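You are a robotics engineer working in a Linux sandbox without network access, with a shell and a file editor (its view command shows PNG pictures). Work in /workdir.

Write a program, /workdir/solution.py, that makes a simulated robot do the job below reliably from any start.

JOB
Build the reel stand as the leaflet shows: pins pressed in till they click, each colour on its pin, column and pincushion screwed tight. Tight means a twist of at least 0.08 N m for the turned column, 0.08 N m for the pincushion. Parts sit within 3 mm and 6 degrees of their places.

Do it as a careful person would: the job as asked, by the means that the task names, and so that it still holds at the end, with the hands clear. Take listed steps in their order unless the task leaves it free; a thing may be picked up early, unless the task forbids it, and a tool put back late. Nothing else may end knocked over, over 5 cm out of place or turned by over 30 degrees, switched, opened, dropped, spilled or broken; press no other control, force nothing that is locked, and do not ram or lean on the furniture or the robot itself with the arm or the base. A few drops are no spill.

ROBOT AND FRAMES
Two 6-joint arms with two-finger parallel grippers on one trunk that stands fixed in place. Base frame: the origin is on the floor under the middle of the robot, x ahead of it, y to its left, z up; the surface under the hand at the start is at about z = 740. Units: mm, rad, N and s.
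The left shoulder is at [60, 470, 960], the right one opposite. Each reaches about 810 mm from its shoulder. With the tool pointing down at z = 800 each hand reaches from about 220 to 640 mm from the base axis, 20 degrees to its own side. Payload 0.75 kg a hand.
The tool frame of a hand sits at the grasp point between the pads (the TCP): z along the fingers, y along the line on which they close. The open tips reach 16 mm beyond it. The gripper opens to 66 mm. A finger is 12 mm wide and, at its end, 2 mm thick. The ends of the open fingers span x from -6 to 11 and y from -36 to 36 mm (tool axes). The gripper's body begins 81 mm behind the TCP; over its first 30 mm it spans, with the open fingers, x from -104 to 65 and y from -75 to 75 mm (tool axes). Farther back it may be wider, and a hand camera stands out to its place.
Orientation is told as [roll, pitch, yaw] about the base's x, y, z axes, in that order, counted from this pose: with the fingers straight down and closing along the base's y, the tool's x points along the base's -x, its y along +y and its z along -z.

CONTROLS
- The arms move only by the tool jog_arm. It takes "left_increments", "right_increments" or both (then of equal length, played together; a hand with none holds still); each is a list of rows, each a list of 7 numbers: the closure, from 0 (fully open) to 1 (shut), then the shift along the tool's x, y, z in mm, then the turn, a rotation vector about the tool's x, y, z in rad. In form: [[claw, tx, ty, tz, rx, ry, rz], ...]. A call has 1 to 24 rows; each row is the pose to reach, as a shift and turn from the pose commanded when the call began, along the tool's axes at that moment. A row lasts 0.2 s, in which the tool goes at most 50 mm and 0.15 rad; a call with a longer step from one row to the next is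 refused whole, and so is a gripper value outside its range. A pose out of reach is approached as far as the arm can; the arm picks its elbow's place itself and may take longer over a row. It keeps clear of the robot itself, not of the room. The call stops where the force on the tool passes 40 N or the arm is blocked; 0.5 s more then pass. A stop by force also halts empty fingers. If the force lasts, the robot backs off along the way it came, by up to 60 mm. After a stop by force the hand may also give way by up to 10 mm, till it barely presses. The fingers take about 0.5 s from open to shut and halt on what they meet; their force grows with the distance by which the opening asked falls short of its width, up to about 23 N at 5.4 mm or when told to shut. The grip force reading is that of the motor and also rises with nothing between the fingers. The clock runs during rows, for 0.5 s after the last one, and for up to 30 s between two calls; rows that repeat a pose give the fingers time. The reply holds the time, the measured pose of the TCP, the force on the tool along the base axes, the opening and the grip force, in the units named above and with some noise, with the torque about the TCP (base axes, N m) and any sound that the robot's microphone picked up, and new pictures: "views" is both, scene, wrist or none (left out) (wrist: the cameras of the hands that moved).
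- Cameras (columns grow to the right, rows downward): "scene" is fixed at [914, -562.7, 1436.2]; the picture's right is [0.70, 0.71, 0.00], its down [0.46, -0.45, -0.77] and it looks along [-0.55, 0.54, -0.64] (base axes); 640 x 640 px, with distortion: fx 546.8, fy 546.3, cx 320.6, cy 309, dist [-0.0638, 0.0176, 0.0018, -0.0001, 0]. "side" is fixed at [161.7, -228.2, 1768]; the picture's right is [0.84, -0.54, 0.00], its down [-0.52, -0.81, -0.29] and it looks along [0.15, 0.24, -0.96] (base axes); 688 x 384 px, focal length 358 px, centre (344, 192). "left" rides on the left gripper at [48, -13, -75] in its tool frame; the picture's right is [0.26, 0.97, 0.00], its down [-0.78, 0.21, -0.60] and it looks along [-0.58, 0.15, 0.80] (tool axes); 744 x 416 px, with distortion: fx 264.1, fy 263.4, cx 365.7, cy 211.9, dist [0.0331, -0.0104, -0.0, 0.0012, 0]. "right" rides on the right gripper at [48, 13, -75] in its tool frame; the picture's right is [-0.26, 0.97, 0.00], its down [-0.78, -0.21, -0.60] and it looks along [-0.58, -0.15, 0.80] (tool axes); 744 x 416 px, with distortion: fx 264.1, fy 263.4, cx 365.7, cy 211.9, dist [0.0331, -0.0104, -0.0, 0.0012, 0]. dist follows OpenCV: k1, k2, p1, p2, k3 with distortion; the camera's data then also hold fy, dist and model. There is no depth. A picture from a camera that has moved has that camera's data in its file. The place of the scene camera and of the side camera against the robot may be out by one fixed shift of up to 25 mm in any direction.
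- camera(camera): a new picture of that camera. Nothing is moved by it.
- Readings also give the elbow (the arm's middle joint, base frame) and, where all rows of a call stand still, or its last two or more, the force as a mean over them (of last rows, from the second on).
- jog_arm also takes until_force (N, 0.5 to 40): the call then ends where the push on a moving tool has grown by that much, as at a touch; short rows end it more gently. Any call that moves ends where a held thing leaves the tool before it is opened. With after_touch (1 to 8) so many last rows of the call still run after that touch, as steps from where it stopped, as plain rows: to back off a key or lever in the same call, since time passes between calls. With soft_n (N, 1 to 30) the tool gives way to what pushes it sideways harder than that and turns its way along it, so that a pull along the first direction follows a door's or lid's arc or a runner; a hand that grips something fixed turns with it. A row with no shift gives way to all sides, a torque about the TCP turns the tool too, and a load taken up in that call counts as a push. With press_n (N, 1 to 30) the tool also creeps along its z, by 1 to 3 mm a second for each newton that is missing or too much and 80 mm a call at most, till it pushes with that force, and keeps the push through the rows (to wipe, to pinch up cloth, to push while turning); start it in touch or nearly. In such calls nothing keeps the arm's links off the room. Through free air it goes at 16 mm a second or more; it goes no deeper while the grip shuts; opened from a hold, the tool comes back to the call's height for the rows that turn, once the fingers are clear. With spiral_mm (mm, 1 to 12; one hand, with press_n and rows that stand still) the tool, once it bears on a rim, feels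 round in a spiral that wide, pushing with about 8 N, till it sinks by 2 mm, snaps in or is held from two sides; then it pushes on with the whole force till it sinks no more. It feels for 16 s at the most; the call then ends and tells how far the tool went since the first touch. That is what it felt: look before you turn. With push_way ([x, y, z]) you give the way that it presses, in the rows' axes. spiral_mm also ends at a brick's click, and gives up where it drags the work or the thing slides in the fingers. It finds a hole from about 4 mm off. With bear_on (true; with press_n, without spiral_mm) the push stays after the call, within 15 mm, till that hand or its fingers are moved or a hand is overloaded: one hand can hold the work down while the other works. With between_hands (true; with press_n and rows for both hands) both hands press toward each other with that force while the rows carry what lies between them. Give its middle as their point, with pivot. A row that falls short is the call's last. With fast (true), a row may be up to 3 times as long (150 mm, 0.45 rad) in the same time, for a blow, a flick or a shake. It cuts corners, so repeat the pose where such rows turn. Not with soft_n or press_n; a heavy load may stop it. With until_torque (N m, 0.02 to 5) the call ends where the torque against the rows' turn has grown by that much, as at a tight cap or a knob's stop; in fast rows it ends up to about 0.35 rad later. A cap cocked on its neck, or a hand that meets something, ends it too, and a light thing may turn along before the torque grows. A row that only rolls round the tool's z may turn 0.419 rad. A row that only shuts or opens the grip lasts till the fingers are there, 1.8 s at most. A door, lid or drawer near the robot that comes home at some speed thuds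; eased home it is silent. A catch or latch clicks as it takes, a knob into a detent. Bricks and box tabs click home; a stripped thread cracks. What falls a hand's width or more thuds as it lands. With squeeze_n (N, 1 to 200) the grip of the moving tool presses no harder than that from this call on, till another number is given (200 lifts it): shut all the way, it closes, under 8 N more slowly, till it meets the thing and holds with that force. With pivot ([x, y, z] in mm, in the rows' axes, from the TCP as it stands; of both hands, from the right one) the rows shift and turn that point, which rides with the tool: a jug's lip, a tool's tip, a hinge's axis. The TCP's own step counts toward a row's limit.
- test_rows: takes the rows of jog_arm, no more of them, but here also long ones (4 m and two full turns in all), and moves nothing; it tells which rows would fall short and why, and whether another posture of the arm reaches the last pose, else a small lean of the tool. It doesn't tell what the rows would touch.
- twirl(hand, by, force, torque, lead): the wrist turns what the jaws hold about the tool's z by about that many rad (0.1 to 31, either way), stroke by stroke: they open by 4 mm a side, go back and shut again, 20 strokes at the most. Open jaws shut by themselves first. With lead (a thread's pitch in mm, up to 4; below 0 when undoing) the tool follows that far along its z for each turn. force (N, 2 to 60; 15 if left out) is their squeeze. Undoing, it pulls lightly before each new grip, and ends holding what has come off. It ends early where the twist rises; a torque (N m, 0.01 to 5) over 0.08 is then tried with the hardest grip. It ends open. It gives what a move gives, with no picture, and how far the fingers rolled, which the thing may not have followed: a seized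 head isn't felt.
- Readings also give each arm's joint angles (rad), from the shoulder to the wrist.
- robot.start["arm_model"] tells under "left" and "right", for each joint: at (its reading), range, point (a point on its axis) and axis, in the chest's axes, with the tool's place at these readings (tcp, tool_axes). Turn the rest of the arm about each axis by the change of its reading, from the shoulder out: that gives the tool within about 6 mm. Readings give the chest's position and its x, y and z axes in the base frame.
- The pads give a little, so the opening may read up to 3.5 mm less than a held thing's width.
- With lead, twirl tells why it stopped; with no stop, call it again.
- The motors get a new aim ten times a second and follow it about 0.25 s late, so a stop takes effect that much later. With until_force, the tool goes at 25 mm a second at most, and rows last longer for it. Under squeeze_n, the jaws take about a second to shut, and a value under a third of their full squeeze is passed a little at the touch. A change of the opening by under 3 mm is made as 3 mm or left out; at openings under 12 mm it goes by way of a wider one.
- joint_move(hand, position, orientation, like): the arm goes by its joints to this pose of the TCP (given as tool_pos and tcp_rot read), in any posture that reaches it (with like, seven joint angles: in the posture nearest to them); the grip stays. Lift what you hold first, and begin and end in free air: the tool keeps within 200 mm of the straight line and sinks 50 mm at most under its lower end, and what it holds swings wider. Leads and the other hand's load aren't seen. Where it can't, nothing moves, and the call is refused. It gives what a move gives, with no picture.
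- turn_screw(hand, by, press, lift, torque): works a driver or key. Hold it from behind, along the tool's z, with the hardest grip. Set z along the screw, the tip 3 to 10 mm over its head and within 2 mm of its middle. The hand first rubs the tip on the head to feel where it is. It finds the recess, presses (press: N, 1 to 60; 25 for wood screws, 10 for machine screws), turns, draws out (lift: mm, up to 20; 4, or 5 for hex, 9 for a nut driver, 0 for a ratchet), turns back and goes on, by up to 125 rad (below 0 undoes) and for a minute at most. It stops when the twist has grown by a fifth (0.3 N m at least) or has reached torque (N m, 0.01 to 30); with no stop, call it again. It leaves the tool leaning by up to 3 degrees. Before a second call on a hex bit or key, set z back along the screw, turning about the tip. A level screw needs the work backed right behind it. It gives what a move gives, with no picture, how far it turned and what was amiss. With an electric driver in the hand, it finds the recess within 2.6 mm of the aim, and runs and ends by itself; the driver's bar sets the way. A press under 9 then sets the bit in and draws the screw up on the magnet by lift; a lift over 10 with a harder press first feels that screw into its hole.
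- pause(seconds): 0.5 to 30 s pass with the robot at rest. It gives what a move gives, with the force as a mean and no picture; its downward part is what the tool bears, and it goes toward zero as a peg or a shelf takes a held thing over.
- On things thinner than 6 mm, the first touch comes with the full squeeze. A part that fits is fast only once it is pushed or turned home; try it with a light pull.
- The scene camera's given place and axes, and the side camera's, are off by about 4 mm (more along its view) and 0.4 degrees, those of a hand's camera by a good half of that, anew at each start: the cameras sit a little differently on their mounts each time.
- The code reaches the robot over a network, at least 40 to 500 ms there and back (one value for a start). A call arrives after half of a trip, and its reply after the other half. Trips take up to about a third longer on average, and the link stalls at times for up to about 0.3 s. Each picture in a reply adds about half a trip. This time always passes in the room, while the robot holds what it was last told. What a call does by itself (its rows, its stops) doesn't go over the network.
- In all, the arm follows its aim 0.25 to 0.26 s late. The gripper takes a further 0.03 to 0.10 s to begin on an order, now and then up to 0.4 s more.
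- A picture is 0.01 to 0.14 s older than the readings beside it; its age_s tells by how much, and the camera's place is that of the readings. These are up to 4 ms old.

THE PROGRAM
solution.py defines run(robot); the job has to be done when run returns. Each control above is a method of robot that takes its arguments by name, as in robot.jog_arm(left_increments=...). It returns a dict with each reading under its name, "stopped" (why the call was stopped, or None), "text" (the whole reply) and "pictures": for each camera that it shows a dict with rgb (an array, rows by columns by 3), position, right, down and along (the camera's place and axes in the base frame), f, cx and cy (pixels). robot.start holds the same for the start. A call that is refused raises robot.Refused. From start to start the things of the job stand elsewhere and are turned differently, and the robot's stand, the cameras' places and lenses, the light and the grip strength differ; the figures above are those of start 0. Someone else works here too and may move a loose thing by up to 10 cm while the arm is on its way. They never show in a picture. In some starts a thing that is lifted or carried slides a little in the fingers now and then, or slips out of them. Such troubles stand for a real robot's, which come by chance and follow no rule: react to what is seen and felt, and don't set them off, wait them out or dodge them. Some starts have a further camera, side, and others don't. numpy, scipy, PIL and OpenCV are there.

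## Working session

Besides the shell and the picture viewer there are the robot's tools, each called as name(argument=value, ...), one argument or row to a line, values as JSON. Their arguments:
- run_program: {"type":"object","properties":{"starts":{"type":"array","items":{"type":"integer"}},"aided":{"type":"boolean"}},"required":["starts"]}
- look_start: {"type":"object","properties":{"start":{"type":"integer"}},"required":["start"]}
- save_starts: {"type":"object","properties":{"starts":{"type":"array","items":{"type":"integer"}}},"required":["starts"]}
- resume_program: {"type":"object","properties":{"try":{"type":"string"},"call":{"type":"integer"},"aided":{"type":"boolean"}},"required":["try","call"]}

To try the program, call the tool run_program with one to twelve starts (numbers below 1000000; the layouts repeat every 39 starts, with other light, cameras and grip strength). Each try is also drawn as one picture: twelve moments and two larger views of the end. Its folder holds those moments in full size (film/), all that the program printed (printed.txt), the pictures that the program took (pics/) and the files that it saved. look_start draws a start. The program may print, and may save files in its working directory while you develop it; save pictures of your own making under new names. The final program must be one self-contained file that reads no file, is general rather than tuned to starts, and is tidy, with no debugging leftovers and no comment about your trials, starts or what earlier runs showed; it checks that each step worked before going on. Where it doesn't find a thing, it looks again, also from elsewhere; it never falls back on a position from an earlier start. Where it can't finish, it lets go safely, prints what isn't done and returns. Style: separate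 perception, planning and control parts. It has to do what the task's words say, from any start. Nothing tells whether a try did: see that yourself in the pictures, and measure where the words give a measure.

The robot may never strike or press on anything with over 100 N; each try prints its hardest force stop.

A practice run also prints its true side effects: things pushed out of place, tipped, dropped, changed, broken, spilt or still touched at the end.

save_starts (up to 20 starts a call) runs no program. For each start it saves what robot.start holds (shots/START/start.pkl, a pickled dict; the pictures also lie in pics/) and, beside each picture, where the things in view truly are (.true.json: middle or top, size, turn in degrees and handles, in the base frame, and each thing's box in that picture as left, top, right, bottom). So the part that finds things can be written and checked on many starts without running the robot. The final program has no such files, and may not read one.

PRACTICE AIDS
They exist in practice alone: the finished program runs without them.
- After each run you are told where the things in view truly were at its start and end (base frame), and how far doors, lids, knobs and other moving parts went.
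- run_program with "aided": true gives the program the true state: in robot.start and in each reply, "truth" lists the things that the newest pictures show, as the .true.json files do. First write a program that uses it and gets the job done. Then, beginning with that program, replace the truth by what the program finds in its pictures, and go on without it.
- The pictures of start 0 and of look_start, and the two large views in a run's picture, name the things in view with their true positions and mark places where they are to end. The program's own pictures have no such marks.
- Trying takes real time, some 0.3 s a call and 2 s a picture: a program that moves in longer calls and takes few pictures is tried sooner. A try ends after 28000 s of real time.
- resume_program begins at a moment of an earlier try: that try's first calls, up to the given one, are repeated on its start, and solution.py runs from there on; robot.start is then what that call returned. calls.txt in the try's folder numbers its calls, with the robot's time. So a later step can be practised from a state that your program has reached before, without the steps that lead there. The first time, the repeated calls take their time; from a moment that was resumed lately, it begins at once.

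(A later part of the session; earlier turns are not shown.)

run_program(
  starts=[327,328,302,304,259,198,250,221,310,318,321,284],
  aided=true,
)

```text
start 327: the program ran to its end; ended at 520 s after 202 calls; force stops 0; side effects: rs pin1 is still touched; picture: runs/037_start327/film.png
truly, at the start (base frame, mm): large reel middle [484.0, 50.0, 767.0], turned -146.0 degrees; large reel middle [272.0, -100.0, 764.0], turned -61.0 degrees; large reel middle [319.0, -31.0, 767.0], turned -149.0 degrees; large reel middle [506.0, 235.0, 767.0], turned 176.0 degrees; small reel middle [395.0, -432.0, 760.0], turned -40.0 degrees; small reel middle [411.0, -282.0, 760.0], turned 43.0 degrees; small reel middle [358.0, -190.0, 760.0], turned 26.0 degrees; upper tier middle [552.0, -422.0, 765.0], turned -116.0 degrees; silver thimble middle [441.0, -228.0, 757.0], turned 136.0 degrees; reel pin middle [543.0, 225.0, 774.0], turned -90.0 degrees; reel pin middle [543.0, 170.0, 774.0], turned -90.0 degrees; reel pin middle [543.0, 115.0, 774.0], turned -90.0 degrees; reel pin middle [543.0, 60.0, 774.0], turned -90.0 degrees; turned column middle [548.0, -230.0, 807.0], turned -90.0 degrees; pincushion middle [342.0, 57.0, 766.0], turned -124.0 degrees; stand parts board middle [448.0, -90.0, 749.0], turned -90.0 degrees
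truly, at the end (base frame, mm): large reel middle [484.0, 50.0, 767.0], turned -146.0 degrees; large reel middle [272.0, -100.0, 764.0], turned -61.0 degrees; large reel middle [319.0, -31.0, 767.0], turned -149.0 degrees; large reel middle [506.0, 235.0, 767.0], turned 176.0 degrees; small reel middle [395.0, -432.0, 760.0], turned -40.0 degrees; small reel middle [411.0, -282.0, 760.0], turned 43.0 degrees; small reel middle [358.0, -190.0, 760.0], turned 26.0 degrees; upper tier middle [552.0, -422.0, 765.0], turned -116.0 degrees; silver thimble middle [441.0, -228.0, 757.0], turned 136.0 degrees; reel pin middle [543.0, 225.0, 774.0], turned -90.0 degrees; reel pin middle [542.0, 58.0, 804.0], turned -115.0 degrees; reel pin middle [447.0, -46.0, 792.0], turned 135.0 degrees; reel pin middle [538.0, -136.0, 792.0], turned -1.0 degrees; turned column middle [548.0, -230.0, 807.0], turned -90.0 degrees; pincushion middle [342.0, 57.0, 766.0], turned -124.0 degrees; stand foot middle [492.0, -91.0, 760.0], turned -90.0 degrees
pin for the green reel: the left arm cannot reach there
pin for the green reel: the left arm cannot reach there
lf.robot, control)(**arguments))
               ~~~~~~~~~~~~~~~~~~~~~~~~~~~~^^^^^^^^^^^^^
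  File "solution.py", line 2372, in call
    if s.last['time'] > globals().get('TIME_CAP', 3000) or os.path.exists('/workdir/STOP'): raise KeyboardInterrupt('cap')
                                                                                            ^^^^^^^^^^^^^^^^^^^^^^^^^^^^^^
KeyboardInterrupt: cap

start 328: the program ran to its end; ended at 521 s after 216 calls; force stops 0; side effects: rs pin1 is still touched; picture: runs/037_start328/film.png
truly, at the start (base frame, mm): large reel middle [320.0, -30.0, 767.0], turned -81.0 degrees; large reel middle [405.0, 177.0, 767.0], turned -13.0 degrees; large reel middle [301.0, 262.0, 767.0], turned 62.0 degrees; large reel middle [291.0, 156.0, 767.0], turned -165.0 degrees; small reel middle [631.0, -388.0, 751.0], turned -94.0 degrees; small reel middle [414.0, -281.0, 760.0], turned -74.0 degrees; small reel middle [313.0, -168.0, 760.0], turned -60.0 degrees; upper tier middle [507.0, -447.0, 765.0], turned 105.0 degrees; silver thimble middle [307.0, -211.0, 757.0], turned 149.0 degrees; reel pin middle [543.0, 225.0, 774.0], turned -90.0 degrees; reel pin middle [543.0, 170.0, 774.0], turned -90.0 degrees; reel pin middle [543.0, 115.0, 774.0], turned -90.0 degrees; reel pin middle [543.0, 60.0, 774.0], turned -90.0 degrees; turned column middle [548.0, -230.0, 807.0], turned -90.0 degrees; pincushion middle [438.0, 82.0, 766.0], turned 176.0 degrees; stand parts board middle [448.0, -90.0, 749.0], turned -90.0 degrees
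truly, at the end (base frame, mm): large reel middle [320.0, -30.0, 767.0], turned -81.0 degrees; large reel middle [405.0, 177.0, 767.0], turned -13.0 degrees; large reel middle [301.0, 262.0, 767.0], turned 62.0 degrees; large reel middle [291.0, 156.0, 767.0], turned -165.0 degrees; small reel middle [631.0, -388.0, 751.0], turned -94.0 degrees; small reel middle [414.0, -281.0, 760.0], turned -74.0 degrees; small reel middle [313.0, -168.0, 760.0], turned -60.0 degrees; upper tier middle [507.0, -447.0, 765.0], turned 105.0 degrees; silver thimble middle [307.0, -211.0, 757.0], turned 149.0 degrees; reel pin middle [544.0, 169.0, 790.0], turned -90.0 degrees; reel pin middle [538.0, -45.0, 792.0], turned -67.0 degrees; reel pin middle [538.0, -135.0, 792.0], turned -148.0 degrees; turned column middle [548.0, -230.0, 807.0], turned -90.0 degrees; pincushion middle [438.0, 82.0, 766.0], turned 176.0 degrees; stand foot middle [493.0, -90.0, 760.0], turned -90.0 degrees; stand parts board middle [448.0, -90.0, 749.0], turned -90.0 degrees
lf.robot, control)(**arguments))
               ~~~~~~~~~~~~~~~~~~~~~~~~~~~~^^^^^^^^^^^^^
  File "solution.py", line 2372, in call
    if s.last['time'] > globals().get('TIME_CAP', 3000) or os.path.exists('/workdir/STOP'): raise KeyboardInterrupt('cap')
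                                                                                            ^^^^^^^^^^^^^^^^^^^^^^^^^^^^^^
KeyboardInterrupt: cap

start 302: the program ran to its end; ended at 520 s after 181 calls; force stops 0; side effects: none; picture: runs/037_start302/film.png
truly, at the start (base frame, mm): large reel middle [343.0, 182.0, 767.0], turned 89.0 degrees; large reel middle [440.0, 311.0, 767.0], turned 150.0 degrees; large reel middle [379.0, 315.0, 767.0], turned -105.0 degrees; large reel middle [331.0, -57.0, 767.0], turned 119.0 degrees; small reel middle [320.0, -403.0, 760.0], turned -76.0 degrees; small reel middle [396.0, -357.0, 760.0], turned -172.0 degrees; small reel middle [400.0, -186.0, 760.0], turned -159.0 degrees; upper tier middle [505.0, -379.0, 765.0], turned -77.0 degrees; silver thimble middle [299.0, 59.0, 757.0], turned 110.0 degrees; reel pin middle [543.0, 275.0, 774.0], turned -90.0 degrees; reel pin middle [543.0, 220.0, 774.0], turned -90.0 degrees; reel pin middle [543.0, 165.0, 774.0], turned -90.0 degrees; reel pin middle [543.0, 110.0, 774.0], turned -90.0 degrees; turned column middle [548.0, -180.0, 807.0], turned -90.0 degrees; pincushion middle [453.0, 99.0, 766.0], turned -141.0 degrees; stand parts board middle [448.0, -40.0, 749.0], turned -90.0 degrees
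truly, at the end (base frame, mm): large reel middle [343.0, 182.0, 767.0], turned 89.0 degrees; large reel middle [440.0, 311.0, 767.0], turned 150.0 degrees; large reel middle [379.0, 315.0, 767.0], turned -106.0 degrees; large reel middle [331.0, -57.0, 767.0], turned 119.0 degrees; small reel middle [320.0, -403.0, 760.0], turned -76.0 degrees; small reel middle [396.0, -357.0, 760.0], turned -173.0 degrees; small reel middle [400.0, -186.0, 760.0], turned -159.0 degrees; upper tier middle [505.0, -379.0, 765.0], turned -77.0 degrees; silver thimble middle [299.0, 59.0, 757.0], turned 110.0 degrees; reel pin middle [543.0, 275.0, 774.0], turned -90.0 degrees; reel pin middle [543.0, 220.0, 774.0], turned -90.0 degrees; reel pin middle [448.0, 4.0, 792.0], turned -87.0 degrees; turned column middle [548.0, -180.0, 807.0], turned -90.0 degrees; pincushion middle [453.0, 99.0, 766.0], turned -141.0 degrees; stand parts board middle [448.0, -40.0, 749.0], turned -90.0 degrees; stand foot middle [492.0, -41.0, 760.0], turned -90.0 degrees
pin for the green reel: the left arm cannot reach there
lf.robot, control)(**arguments))
               ~~~~~~~~~~~~~~~~~~~~~~~~~~~~^^^^^^^^^^^^^
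  File "solution.py", line 2372, in call
    if s.last['time'] > globals().get('TIME_CAP', 3000) or os.path.exists('/workdir/STOP'): raise KeyboardInterrupt('cap')
                                                                                            ^^^^^^^^^^^^^^^^^^^^^^^^^^^^^^
KeyboardInterrupt: cap

start 304: the program ran to its end; ended at 522 s after 207 calls; force stops 0; side effects: none; picture: runs/037_start304/film.png
truly, at the start (base frame, mm): large reel middle [426.0, 90.0, 767.0], turned 13.0 degrees; large reel middle [509.0, 193.0, 767.0], turned 47.0 degrees; large reel middle [345.0, 204.0, 767.0], turned -142.0 degrees; large reel middle [415.0, 243.0, 767.0], turned 4.0 degrees; small reel middle [492.0, -458.0, 760.0], turned 169.0 degrees; small reel middle [326.0, -372.0, 754.0], turned -76.0 degrees; small reel middle [342.0, 15.0, 760.0], turned -23.0 degrees; upper tier middle [637.0, -347.0, 765.0], turned -42.0 degrees; silver thimble middle [533.0, -228.0, 757.0], turned -175.0 degrees; reel pin middle [593.0, 225.0, 774.0], turned -90.0 degrees; reel pin middle [593.0, 170.0, 774.0], turned -90.0 degrees; reel pin middle [593.0, 115.0, 774.0], turned -90.0 degrees; reel pin middle [593.0, 60.0, 774.0], turned -90.0 degrees; turned column middle [598.0, -230.0, 807.0], turned -90.0 degrees; pincushion middle [396.0, -97.0, 766.0], turned -10.0 degrees; stand parts board middle [498.0, -90.0, 749.0], turned -90.0 degrees
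truly, at the end (base frame, mm): large reel middle [426.0, 90.0, 767.0], turned 13.0 degrees; large reel middle [509.0, 193.0, 767.0], turned 47.0 degrees; large reel middle [345.0, 204.0, 767.0], turned -142.0 degrees; large reel middle [415.0, 243.0, 767.0], turned 4.0 degrees; small reel middle [492.0, -458.0, 760.0], turned 169.0 degrees; small reel middle [326.0, -372.0, 754.0], turned -76.0 degrees; small reel middle [342.0, 15.0, 760.0], turned -23.0 degrees; upper tier middle [637.0, -347.0, 765.0], turned -42.0 degrees; silver thimble middle [533.0, -228.0, 757.0], turned -175.0 degrees; reel pin middle [593.0, 225.0, 774.0], turned -90.0 degrees; reel pin middle [593.0, 170.0, 774.0], turned -90.0 degrees; reel pin middle [409.0, -91.0, 749.0], turned 17.0 degrees; reel pin middle [588.0, -135.0, 792.0], turned -144.0 degrees; turned column middle [598.0, -230.0, 807.0], turned -90.0 degrees; pincushion middle [396.0, -97.0, 766.0], turned -10.0 degrees; teal stitched napkin middle [686.0, 502.0, 741.0], its own corners [[818.0, 380.0, 741.0], [809.0, 624.0, 742.0], [563.0, 618.0, 741.0], [571.0, 374.0, 743.0]], 100% lying open
pin for the green reel: the pin 3 cannot be put there as it is held
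lf.robot, control)(**arguments))
               ~~~~~~~~~~~~~~~~~~~~~~~~~~~~^^^^^^^^^^^^^
  File "solution.py", line 2372, in call
    if s.last['time'] > globals().get('TIME_CAP', 3000) or os.path.exists('/workdir/STOP'): raise KeyboardInterrupt('cap')
                                                                                            ^^^^^^^^^^^^^^^^^^^^^^^^^^^^^^
KeyboardInterrupt: cap

start 259: the program ran to its end; ended at 520 s after 210 calls; force stops 0; side effects: rs pin1 is still touched; picture: runs/037_start259/film.png
truly, at the start (base frame, mm): large reel middle [354.0, 283.0, 767.0], turned 155.0 degrees; large reel middle [463.0, 279.0, 767.0], turned -151.0 degrees; large reel middle [479.0, 114.0, 767.0], turned -95.0 degrees; large reel middle [540.0, 256.0, 767.0], turned 123.0 degrees; small reel middle [368.0, -374.0, 760.0], turned -136.0 degrees; small reel middle [361.0, -290.0, 760.0], turned 163.0 degrees; small reel middle [525.0, -229.0, 760.0], turned -85.0 degrees; upper tier middle [525.0, -361.0, 765.0], turned 123.0 degrees; silver thimble middle [377.0, -74.0, 757.0], turned -41.0 degrees; reel pin middle [593.0, 225.0, 774.0], turned -90.0 degrees; reel pin middle [593.0, 170.0, 774.0], turned -90.0 degrees; reel pin middle [593.0, 115.0, 774.0], turned -90.0 degrees; reel pin middle [593.0, 60.0, 774.0], turned -90.0 degrees; turned column middle [598.0, -230.0, 807.0], turned -90.0 degrees; pincushion middle [407.0, 71.0, 766.0], turned 71.0 degrees; stand parts board middle [498.0, -90.0, 749.0], turned -90.0 degrees
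truly, at the end (base frame, mm): large reel middle [354.0, 283.0, 767.0], turned 155.0 degrees; large reel middle [463.0, 279.0, 767.0], turned -151.0 degrees; large reel middle [479.0, 114.0, 767.0], turned -95.0 degrees; large reel middle [540.0, 256.0, 767.0], turned 123.0 degrees; small reel middle [368.0, -374.0, 760.0], turned -136.0 degrees; small reel middle [361.0, -290.0, 760.0], turned 163.0 degrees; small reel middle [525.0, -229.0, 760.0], turned -85.0 degrees; upper tier middle [525.0, -361.0, 765.0], turned 123.0 degrees; silver thimble middle [377.0, -74.0, 757.0], turned -41.0 degrees; reel pin middle [592.0, 114.0, 786.0], turned -124.0 degrees; reel pin middle [498.0, -136.0, 792.0], turned -99.0 degrees; reel pin middle [593.0, 60.0, 774.0], turned -90.0 degrees; turned column middle [598.0, -230.0, 807.0], turned -90.0 degrees; pincushion middle [407.0, 71.0, 766.0], turned 71.0 degrees; stand foot middle [543.0, -91.0, 760.0], turned -90.0 degrees; stand parts board middle [498.0, -91.0, 749.0], turned -90.0 degrees
pin for the blue reel: the pin 1 cannot be put there as it is held
pin for the blue reel: the left arm cannot reach there
lf.robot, control)(**arguments))
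               ~~~~~~~~~~~~~~~~~~~~~~~~~~~~^^^^^^^^^^^^^
  File "solution.py", line 2372, in call
    if s.last['time'] > globals().get('TIME_CAP', 3000) or os.path.exists('/workdir/STOP'): raise KeyboardInterrupt('cap')
                                                                                            ^^^^^^^^^^^^^^^^^^^^^^^^^^^^^^
KeyboardInterrupt: cap

start 198: the program ran to its end; ended at 520 s after 214 calls; force stops 0; side effects: rs pin0 is still touched; picture: runs/037_start198/film.png
truly, at the start (base frame, mm): large reel middle [401.0, 274.0, 767.0], turned -43.0 degrees; large reel middle [375.0, 179.0, 767.0], turned -95.0 degrees; large reel middle [490.0, 64.0, 767.0], turned 2.0 degrees; large reel middle [290.0, 265.0, 767.0], turned -63.0 degrees; small reel middle [435.0, -296.0, 760.0], turned -36.0 degrees; small reel middle [274.0, -402.0, 756.0], turned 88.0 degrees; small reel middle [265.0, -154.0, 751.0], turned -98.0 degrees; upper tier middle [362.0, -413.0, 765.0], turned 8.0 degrees; silver thimble middle [315.0, 20.0, 757.0], turned -19.0 degrees; reel pin middle [543.0, 225.0, 774.0], turned -90.0 degrees; reel pin middle [543.0, 170.0, 774.0], turned -90.0 degrees; reel pin middle [543.0, 115.0, 774.0], turned -90.0 degrees; reel pin middle [543.0, 60.0, 774.0], turned -90.0 degrees; turned column middle [548.0, -230.0, 807.0], turned -90.0 degrees; pincushion middle [376.0, -63.0, 766.0], turned 177.0 degrees; stand parts board middle [448.0, -90.0, 749.0], turned -90.0 degrees
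truly, at the end (base frame, mm): large reel middle [401.0, 274.0, 767.0], turned -43.0 degrees; large reel middle [375.0, 179.0, 767.0], turned -95.0 degrees; large reel middle [490.0, 64.0, 767.0], turned 2.0 degrees; large reel middle [290.0, 265.0, 767.0], turned -63.0 degrees; small reel middle [435.0, -296.0, 760.0], turned -36.0 degrees; small reel middle [274.0, -402.0, 756.0], turned 88.0 degrees; small reel middle [265.0, -154.0, 751.0], turned -98.0 degrees; upper tier middle [362.0, -413.0, 765.0], turned 8.0 degrees; silver thimble middle [315.0, 20.0, 757.0], turned -19.0 degrees; reel pin middle [538.0, -45.0, 796.0], turned -47.0 degrees; reel pin middle [543.0, 170.0, 774.0], turned -90.0 degrees; reel pin middle [538.0, -134.0, 792.0], turned -2.0 degrees; reel pin middle [447.0, -45.0, 792.0], turned -178.0 degrees; turned column middle [548.0, -230.0, 807.0], turned -90.0 degrees; pincushion middle [376.0, -63.0, 766.0], turned 177.0 degrees; stand foot middle [493.0, -90.0, 760.0], turned -90.0 degrees
pin for the green reel: the left arm cannot reach there
lf.robot, control)(**arguments))
               ~~~~~~~~~~~~~~~~~~~~~~~~~~~~^^^^^^^^^^^^^
  File "solution.py", line 2372, in call
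    if s.last['time'] > globals().get('TIME_CAP', 3000) or os.path.exists('/workdir/STOP'): raise KeyboardInterrupt('cap')
                                                                                            ^^^^^^^^^^^^^^^^^^^^^^^^^^^^^^
KeyboardInterrupt: cap

start 250: the program ran to its end; ended at 523 s after 182 calls; force stops 0; side effects: rs pin1 is still touched; picture: runs/037_start250/film.png
truly, at the start (base frame, mm): large reel middle [320.0, -30.0, 767.0], turned -81.0 degrees; large reel middle [405.0, 177.0, 767.0], turned -13.0 degrees; large reel middle [301.0, 262.0, 767.0], turned 62.0 degrees; large reel middle [291.0, 156.0, 767.0], turned -165.0 degrees; small reel middle [631.0, -388.0, 751.0], turned -94.0 degrees; small reel middle [414.0, -281.0, 760.0], turned -74.0 degrees; small reel middle [313.0, -168.0, 760.0], turned -60.0 degrees; upper tier middle [507.0, -447.0, 765.0], turned 105.0 degrees; silver thimble middle [307.0, -211.0, 757.0], turned 149.0 degrees; reel pin middle [543.0, 225.0, 774.0], turned -90.0 degrees; reel pin middle [543.0, 170.0, 774.0], turned -90.0 degrees; reel pin middle [543.0, 115.0, 774.0], turned -90.0 degrees; reel pin middle [543.0, 60.0, 774.0], turned -90.0 degrees; turned column middle [548.0, -230.0, 807.0], turned -90.0 degrees; pincushion middle [438.0, 82.0, 766.0], turned 176.0 degrees; stand parts board middle [448.0, -90.0, 749.0], turned -90.0 degrees
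truly, at the end (base frame, mm): large reel middle [319.0, -31.0, 767.0], turned -81.0 degrees; large reel middle [404.0, 176.0, 767.0], turned -13.0 degrees; large reel middle [300.0, 261.0, 767.0], turned 62.0 degrees; large reel middle [290.0, 155.0, 767.0], turned -165.0 degrees; small reel middle [631.0, -388.0, 751.0], turned -94.0 degrees; small reel middle [413.0, -282.0, 760.0], turned -74.0 degrees; small reel middle [312.0, -169.0, 760.0], turned -60.0 degrees; upper tier middle [506.0, -448.0, 765.0], turned 105.0 degrees; silver thimble middle [306.0, -212.0, 757.0], turned 149.0 degrees; reel pin middle [447.0, -46.0, 801.0], turned -76.0 degrees; reel pin middle [537.0, -47.0, 792.0], turned -92.0 degrees; reel pin middle [537.0, -137.0, 792.0], turned -113.0 degrees; turned column middle [547.0, -231.0, 807.0], turned -90.0 degrees; pincushion middle [437.0, 81.0, 766.0], turned 176.0 degrees; stand parts board middle [447.0, -92.0, 749.0], turned -90.0 degrees; stand foot middle [491.0, -92.0, 760.0], turned -90.0 degrees
lf.robot, control)(**arguments))
               ~~~~~~~~~~~~~~~~~~~~~~~~~~~~^^^^^^^^^^^^^
  File "solution.py", line 2372, in call
    if s.last['time'] > globals().get('TIME_CAP', 3000) or os.path.exists('/workdir/STOP'): raise KeyboardInterrupt('cap')
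                                                                                            ^^^^^^^^^^^^^^^^^^^^^^^^^^^^^^
KeyboardInterrupt: cap

start 221: the program ran to its end; ended at 521 s after 198 calls; force stops 0; side effects: rs pin1 is still touched; picture: runs/037_start221/film.png
truly, at the start (base frame, mm): large reel middle [388.0, 237.0, 767.0], turned -90.0 degrees; large reel middle [374.0, 5.0, 767.0], turned -22.0 degrees; large reel middle [342.0, 137.0, 767.0], turned 38.0 degrees; large reel middle [455.0, 279.0, 767.0], turned -33.0 degrees; small reel middle [466.0, -490.0, 751.0], turned -173.0 degrees; small reel middle [485.0, -313.0, 760.0], turned -117.0 degrees; small reel middle [427.0, -143.0, 760.0], turned 93.0 degrees; upper tier middle [396.0, -349.0, 765.0], turned -169.0 degrees; silver thimble middle [348.0, -149.0, 757.0], turned -172.0 degrees; reel pin middle [593.0, 225.0, 774.0], turned -90.0 degrees; reel pin middle [593.0, 170.0, 774.0], turned -90.0 degrees; reel pin middle [593.0, 115.0, 774.0], turned -90.0 degrees; reel pin middle [593.0, 60.0, 774.0], turned -90.0 degrees; turned column middle [598.0, -230.0, 807.0], turned -90.0 degrees; pincushion middle [420.0, -83.0, 766.0], turned -111.0 degrees; stand parts board middle [498.0, -90.0, 749.0], turned -90.0 degrees
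truly, at the end (base frame, mm): large reel middle [388.0, 237.0, 767.0], turned -90.0 degrees; large reel middle [374.0, 5.0, 767.0], turned -22.0 degrees; large reel middle [342.0, 137.0, 767.0], turned 38.0 degrees; large reel middle [455.0, 279.0, 767.0], turned -33.0 degrees; small reel middle [466.0, -490.0, 751.0], turned -173.0 degrees; small reel middle [485.0, -313.0, 760.0], turned -117.0 degrees; small reel middle [427.0, -143.0, 760.0], turned 93.0 degrees; upper tier middle [396.0, -349.0, 765.0], turned -169.0 degrees; silver thimble middle [348.0, -149.0, 757.0], turned -171.0 degrees; reel pin middle [593.0, 225.0, 774.0], turned -90.0 degrees; reel pin middle [592.0, 170.0, 784.0], turned -16.0 degrees; reel pin middle [487.0, -10.0, 760.0], turned -175.0 degrees; reel pin middle [569.0, 167.0, 749.0], turned -117.0 degrees; turned column middle [598.0, -230.0, 807.0], turned -90.0 degrees; pincushion middle [420.0, -83.0, 766.0], turned -111.0 degrees; stand foot middle [542.0, -90.0, 760.0], turned -90.0 degrees
pin for the blue reel: the pin 4 cannot be put there as it is held
pin for the blue reel: the pin 3 cannot be put there as it is held
pin for the blue reel: the pin 2 cannot be put there as it is held
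pin for the blue reel: the pin 2 cannot be put there as it is held
lf.robot, control)(**arguments))
               ~~~~~~~~~~~~~~~~~~~~~~~~~~~~^^^^^^^^^^^^^
  File "solution.py", line 2372, in call
    if s.last['time'] > globals().get('TIME_CAP', 3000) or os.path.exists('/workdir/STOP'): raise KeyboardInterrupt('cap')
                                                                                            ^^^^^^^^^^^^^^^^^^^^^^^^^^^^^^
KeyboardInterrupt: cap

start 310: the program ran to its end; ended at 522 s after 213 calls; force stops 0; side effects: rs pin2 is still touched; picture: runs/037_start310/film.png
truly, at the start (base frame, mm): large reel middle [322.0, 215.0, 767.0], turned 135.0 degrees; large reel middle [396.0, 216.0, 767.0], turned 54.0 degrees; large reel middle [280.0, 118.0, 765.0], turned 120.0 degrees; large reel middle [494.0, 251.0, 767.0], turned -117.0 degrees; small reel middle [331.0, -466.0, 760.0], turned -112.0 degrees; small reel middle [427.0, -459.0, 760.0], turned -163.0 degrees; small reel middle [599.0, -277.0, 760.0], turned -94.0 degrees; upper tier middle [538.0, -430.0, 765.0], turned -77.0 degrees; silver thimble middle [326.0, -188.0, 757.0], turned -11.0 degrees; reel pin middle [543.0, 225.0, 774.0], turned -90.0 degrees; reel pin middle [543.0, 170.0, 774.0], turned -90.0 degrees; reel pin middle [543.0, 115.0, 774.0], turned -90.0 degrees; reel pin middle [543.0, 60.0, 774.0], turned -90.0 degrees; turned column middle [548.0, -230.0, 807.0], turned -90.0 degrees; pincushion middle [356.0, -62.0, 766.0], turned -39.0 degrees; stand parts board middle [448.0, -90.0, 749.0], turned -90.0 degrees
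truly, at the end (base frame, mm): large reel middle [322.0, 215.0, 767.0], turned 135.0 degrees; large reel middle [396.0, 216.0, 767.0], turned 54.0 degrees; large reel middle [280.0, 118.0, 765.0], turned 120.0 degrees; large reel middle [494.0, 251.0, 767.0], turned -117.0 degrees; small reel middle [331.0, -466.0, 760.0], turned -112.0 degrees; small reel middle [427.0, -459.0, 760.0], turned -163.0 degrees; small reel middle [599.0, -277.0, 760.0], turned -94.0 degrees; upper tier middle [538.0, -430.0, 765.0], turned -77.0 degrees; silver thimble middle [326.0, -188.0, 757.0], turned -11.0 degrees; reel pin middle [543.0, 225.0, 774.0], turned -90.0 degrees; reel pin middle [543.0, 170.0, 774.0], turned -90.0 degrees; reel pin middle [447.0, -45.0, 801.0], turned -30.0 degrees; reel pin middle [537.0, -134.0, 792.0], turned -135.0 degrees; turned column middle [548.0, -230.0, 807.0], turned -90.0 degrees; pincushion middle [356.0, -62.0, 766.0], turned -39.0 degrees; stand parts board middle [448.0, -90.0, 749.0], turned -90.0 degrees
pin for the blue reel: the pin 3 cannot be put there as it is held
pin for the green reel: the left arm cannot reach there
lf.robot, control)(**arguments))
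               ~~~~~~~~~~~~~~~~~~~~~~~~~~~~^^^^^^^^^^^^^
  File "solution.py", line 2372, in call
    if s.last['time'] > globals().get('TIME_CAP', 3000) or os.path.exists('/workdir/STOP'): raise KeyboardInterrupt('cap')
                                                                                            ^^^^^^^^^^^^^^^^^^^^^^^^^^^^^^
KeyboardInterrupt: cap

start 318: the program ran to its end; ended at 521 s after 212 calls; force stops 0; side effects: rs pin3 is still touched; picture: runs/037_start318/film.png
truly, at the start (base frame, mm): large reel middle [306.0, 134.0, 767.0], turned 46.0 degrees; large reel middle [394.0, 289.0, 767.0], turned -97.0 degrees; large reel middle [275.0, 276.0, 764.0], turned 19.0 degrees; large reel middle [484.0, 300.0, 765.0], turned 153.0 degrees; small reel middle [296.0, -453.0, 760.0], turned -54.0 degrees; small reel middle [423.0, -311.0, 760.0], turned -67.0 degrees; small reel middle [314.0, -123.0, 760.0], turned 87.0 degrees; upper tier middle [582.0, -414.0, 765.0], turned -85.0 degrees; silver thimble middle [498.0, 104.0, 757.0], turned 28.0 degrees; reel pin middle [543.0, 225.0, 774.0], turned -90.0 degrees; reel pin middle [543.0, 170.0, 774.0], turned -90.0 degrees; reel pin middle [543.0, 115.0, 774.0], turned -90.0 degrees; reel pin middle [543.0, 60.0, 774.0], turned -90.0 degrees; turned column middle [548.0, -230.0, 807.0], turned -90.0 degrees; pincushion middle [376.0, -101.0, 766.0], turned 82.0 degrees; stand parts board middle [448.0, -90.0, 749.0], turned -90.0 degrees
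truly, at the end (base frame, mm): large reel middle [306.0, 134.0, 767.0], turned 46.0 degrees; large reel middle [394.0, 289.0, 767.0], turned -97.0 degrees; large reel middle [275.0, 275.0, 764.0], turned 19.0 degrees; large reel middle [484.0, 300.0, 765.0], turned 153.0 degrees; small reel middle [296.0, -453.0, 760.0], turned -54.0 degrees; small reel middle [423.0, -311.0, 760.0], turned -67.0 degrees; small reel middle [314.0, -123.0, 760.0], turned 87.0 degrees; upper tier middle [582.0, -414.0, 765.0], turned -85.0 degrees; silver thimble middle [498.0, 104.0, 757.0], turned 28.0 degrees; reel pin middle [543.0, 225.0, 774.0], turned -90.0 degrees; reel pin middle [542.0, 171.0, 774.0], turned -142.0 degrees; reel pin middle [504.0, -39.0, 765.0], turned -153.0 degrees; reel pin middle [448.0, -45.0, 796.0], turned -106.0 degrees; turned column middle [548.0, -230.0, 807.0], turned -90.0 degrees; pincushion middle [376.0, -101.0, 766.0], turned 82.0 degrees; stand parts board middle [448.0, -90.0, 749.0], turned -90.0 degrees
pin for the blue reel: the pin 4 is not where it was
pin for the blue reel: the pin 3 cannot be put there as it is held
pin for the blue reel: the left arm cannot reach there
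pin for the blue reel: the left arm cannot reach there
pin for the blue reel: the left arm cannot reach there
lf.robot, control)(**arguments))
               ~~~~~~~~~~~~~~~~~~~~~~~~~~~~^^^^^^^^^^^^^
  File "solution.py", line 2372, in call
    if s.last['time'] > globals().get('TIME_CAP', 3000) or os.path.exists('/workdir/STOP'): raise KeyboardInterrupt('cap')
                                                                                            ^^^^^^^^^^^^^^^^^^^^^^^^^^^^^^
KeyboardInterrupt: cap

start 321: the program ran to its end; ended at 522 s after 195 calls; force stops 0; side effects: rs pin2 is still touched; picture: runs/037_start321/film.png
truly, at the start (base frame, mm): large reel middle [296.0, 118.0, 767.0], turned -29.0 degrees; large reel middle [450.0, 308.0, 764.0], turned 42.0 degrees; large reel middle [484.0, 77.0, 767.0], turned 58.0 degrees; large reel middle [323.0, 283.0, 767.0], turned -25.0 degrees; small reel middle [344.0, -433.0, 760.0], turned 145.0 degrees; small reel middle [398.0, -321.0, 760.0], turned 144.0 degrees; small reel middle [292.0, -141.0, 760.0], turned 47.0 degrees; upper tier middle [489.0, -400.0, 765.0], turned -166.0 degrees; silver thimble middle [433.0, -208.0, 757.0], turned 40.0 degrees; reel pin middle [543.0, 225.0, 774.0], turned -90.0 degrees; reel pin middle [543.0, 170.0, 774.0], turned -90.0 degrees; reel pin middle [543.0, 115.0, 774.0], turned -90.0 degrees; reel pin middle [543.0, 60.0, 774.0], turned -90.0 degrees; turned column middle [548.0, -230.0, 807.0], turned -90.0 degrees; pincushion middle [359.0, -44.0, 766.0], turned 179.0 degrees; stand parts board middle [448.0, -90.0, 749.0], turned -90.0 degrees
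truly, at the end (base frame, mm): large reel middle [296.0, 118.0, 767.0], turned -29.0 degrees; large reel middle [450.0, 308.0, 764.0], turned 42.0 degrees; large reel middle [484.0, 77.0, 767.0], turned 58.0 degrees; large reel middle [323.0, 283.0, 767.0], turned -25.0 degrees; small reel middle [344.0, -433.0, 760.0], turned 145.0 degrees; small reel middle [398.0, -321.0, 760.0], turned 144.0 degrees; small reel middle [292.0, -141.0, 760.0], turned 47.0 degrees; upper tier middle [489.0, -400.0, 765.0], turned -166.0 degrees; silver thimble middle [433.0, -208.0, 757.0], turned 40.0 degrees; reel pin middle [543.0, 225.0, 774.0], turned -90.0 degrees; reel pin middle [543.0, 170.0, 774.0], turned -90.0 degrees; reel pin middle [538.0, -47.0, 800.0], turned -35.0 degrees; reel pin middle [537.0, -136.0, 792.0], turned -173.0 degrees; turned column middle [548.0, -230.0, 807.0], turned -90.0 degrees; pincushion middle [359.0, -44.0, 766.0], turned 179.0 degrees; stand foot middle [492.0, -91.0, 760.0], turned -90.0 degrees
lf.robot, control)(**arguments))
               ~~~~~~~~~~~~~~~~~~~~~~~~~~~~^^^^^^^^^^^^^
  File "solution.py", line 2372, in call
    if s.last['time'] > globals().get('TIME_CAP', 3000) or os.path.exists('/workdir/STOP'): raise KeyboardInterrupt('cap')
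                                                                                            ^^^^^^^^^^^^^^^^^^^^^^^^^^^^^^
KeyboardInterrupt: cap

start 284: the program ran to its end; ended at 522 s after 200 calls; force stops 0; side effects: rs pin3 is still touched; picture: runs/037_start284/film.png
truly, at the start (base frame, mm): large reel middle [425.0, 127.0, 767.0], turned -146.0 degrees; large reel middle [485.0, 107.0, 767.0], turned 6.0 degrees; large reel middle [300.0, 150.0, 767.0], turned 165.0 degrees; large reel middle [446.0, 190.0, 767.0], turned 20.0 degrees; small reel middle [405.0, -334.0, 760.0], turned -115.0 degrees; small reel middle [525.0, -303.0, 760.0], turned 113.0 degrees; small reel middle [298.0, -202.0, 760.0], turned -107.0 degrees; upper tier middle [489.0, -409.0, 765.0], turned 95.0 degrees; silver thimble middle [429.0, -275.0, 757.0], turned 17.0 degrees; reel pin middle [543.0, 225.0, 774.0], turned -90.0 degrees; reel pin middle [543.0, 170.0, 774.0], turned -90.0 degrees; reel pin middle [543.0, 115.0, 774.0], turned -90.0 degrees; reel pin middle [543.0, 60.0, 774.0], turned -90.0 degrees; turned column middle [548.0, -230.0, 807.0], turned -90.0 degrees; pincushion middle [361.0, -106.0, 766.0], turned -3.0 degrees; stand parts board middle [448.0, -90.0, 749.0], turned -90.0 degrees
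truly, at the end (base frame, mm): large reel middle [425.0, 127.0, 767.0], turned -146.0 degrees; large reel middle [485.0, 107.0, 767.0], turned 6.0 degrees; large reel middle [300.0, 150.0, 767.0], turned 165.0 degrees; large reel middle [446.0, 190.0, 767.0], turned 19.0 degrees; small reel middle [405.0, -334.0, 760.0], turned -115.0 degrees; small reel middle [525.0, -303.0, 760.0], turned 113.0 degrees; small reel middle [298.0, -202.0, 760.0], turned -107.0 degrees; upper tier middle [489.0, -409.0, 765.0], turned 95.0 degrees; silver thimble middle [429.0, -275.0, 757.0], turned 17.0 degrees; reel pin middle [543.0, 225.0, 774.0], turned -90.0 degrees; reel pin middle [447.0, -45.0, 801.0], turned -106.0 degrees; turned column middle [548.0, -230.0, 807.0], turned -90.0 degrees; pincushion middle [361.0, -106.0, 766.0], turned -3.0 degrees; stand parts board middle [448.0, -90.0, 749.0], turned -90.0 degrees; stand foot middle [492.0, -91.0, 760.0], turned -90.0 degrees; reel stand leaflet middle [757.0, -87.0, 873.0], turned -91.0 degrees
pin for the green reel: the left arm cannot reach there
lf.robot, control)(**arguments))
               ~~~~~~~~~~~~~~~~~~~~~~~~~~~~^^^^^^^^^^^^^
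  File "solution.py", line 2372, in call
    if s.last['time'] > globals().get('TIME_CAP', 3000) or os.path.exists('/workdir/STOP'): raise KeyboardInterrupt('cap')
                                                                                            ^^^^^^^^^^^^^^^^^^^^^^^^^^^^^^
KeyboardInterrupt: cap
```

```bash
cd /workdir; ls; ls dev; ls runs | tail -5; wc -l src/*
```

```text
build.sh
dev
mon.sh
pics
runs
shots
solution.py
src
start0
tools_m.py
v
ba.pkl
ba.py
ba2.json
ba2.py
brief.sh
c1.py
cap.py
carries.py
common.py
data.py
drift.py
e1.py
e2.py
edit.py
f1.py
f2.py
f3.py
f4.py
f5.py
fb.py
finger.pkl
fric.py
g1.py
g2.py
g3.py
g4.py
g5.py
g6.py
geo.py
gf.py
hook.py
hp1.pkl
hp1.py
hp2.pkl
hp2.py
hp3.py
hp4.pkl
hp4.py
hpc.py
jumps.py
k1.py
kerr.pkl
kerr.py
kerr2.pkl
kerr2.py
lean1.py
lf.py
lf2.py
lg.sh
lib0.py
lib1.py
mat.npy
mb.sh
mock.py
mont.py
names.py
p1.py
p2.py
p306.py
p306b.py
pinlog.py
pins.py
pl.sh
plans.py
ps1.pkl
ps1.py
ps2.py
q1.py
q2.py
q3.py
r1.py
r2.py
r3.py
r4.py
replay.py
res.sh
s1.py
s2.py
show.sh
side.py
solution_035.py
src_before_035
stop_column.py
strokes.py
sup.py
sv.py
sv1.py
sv2.py
sv3.py
sv4.py
sv5.py
sw1.py
t1.py
t2.py
t_leaflet.py
t_quarter.py
t_thim.py
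t_turn.py
th1.py
th2.py
tiny.sh
tk1.py
tp.py
tr.py
v1.py
v2.py
ve.py
wg1.py
x1.py
x2.py
x3.py
x4.py
x5.py
x6.py
x7.py
y1.py
y2.py
y3.py
y4.py
y5.py
037_start310
037_start318
037_start321
037_start327
037_start328
    89 src/a_basics.py
   335 src/b_models.py
   774 src/c_perception.py
   300 src/d_planning.py
   187 src/e_control.py
   648 src/f_job.py
  2333 total
```

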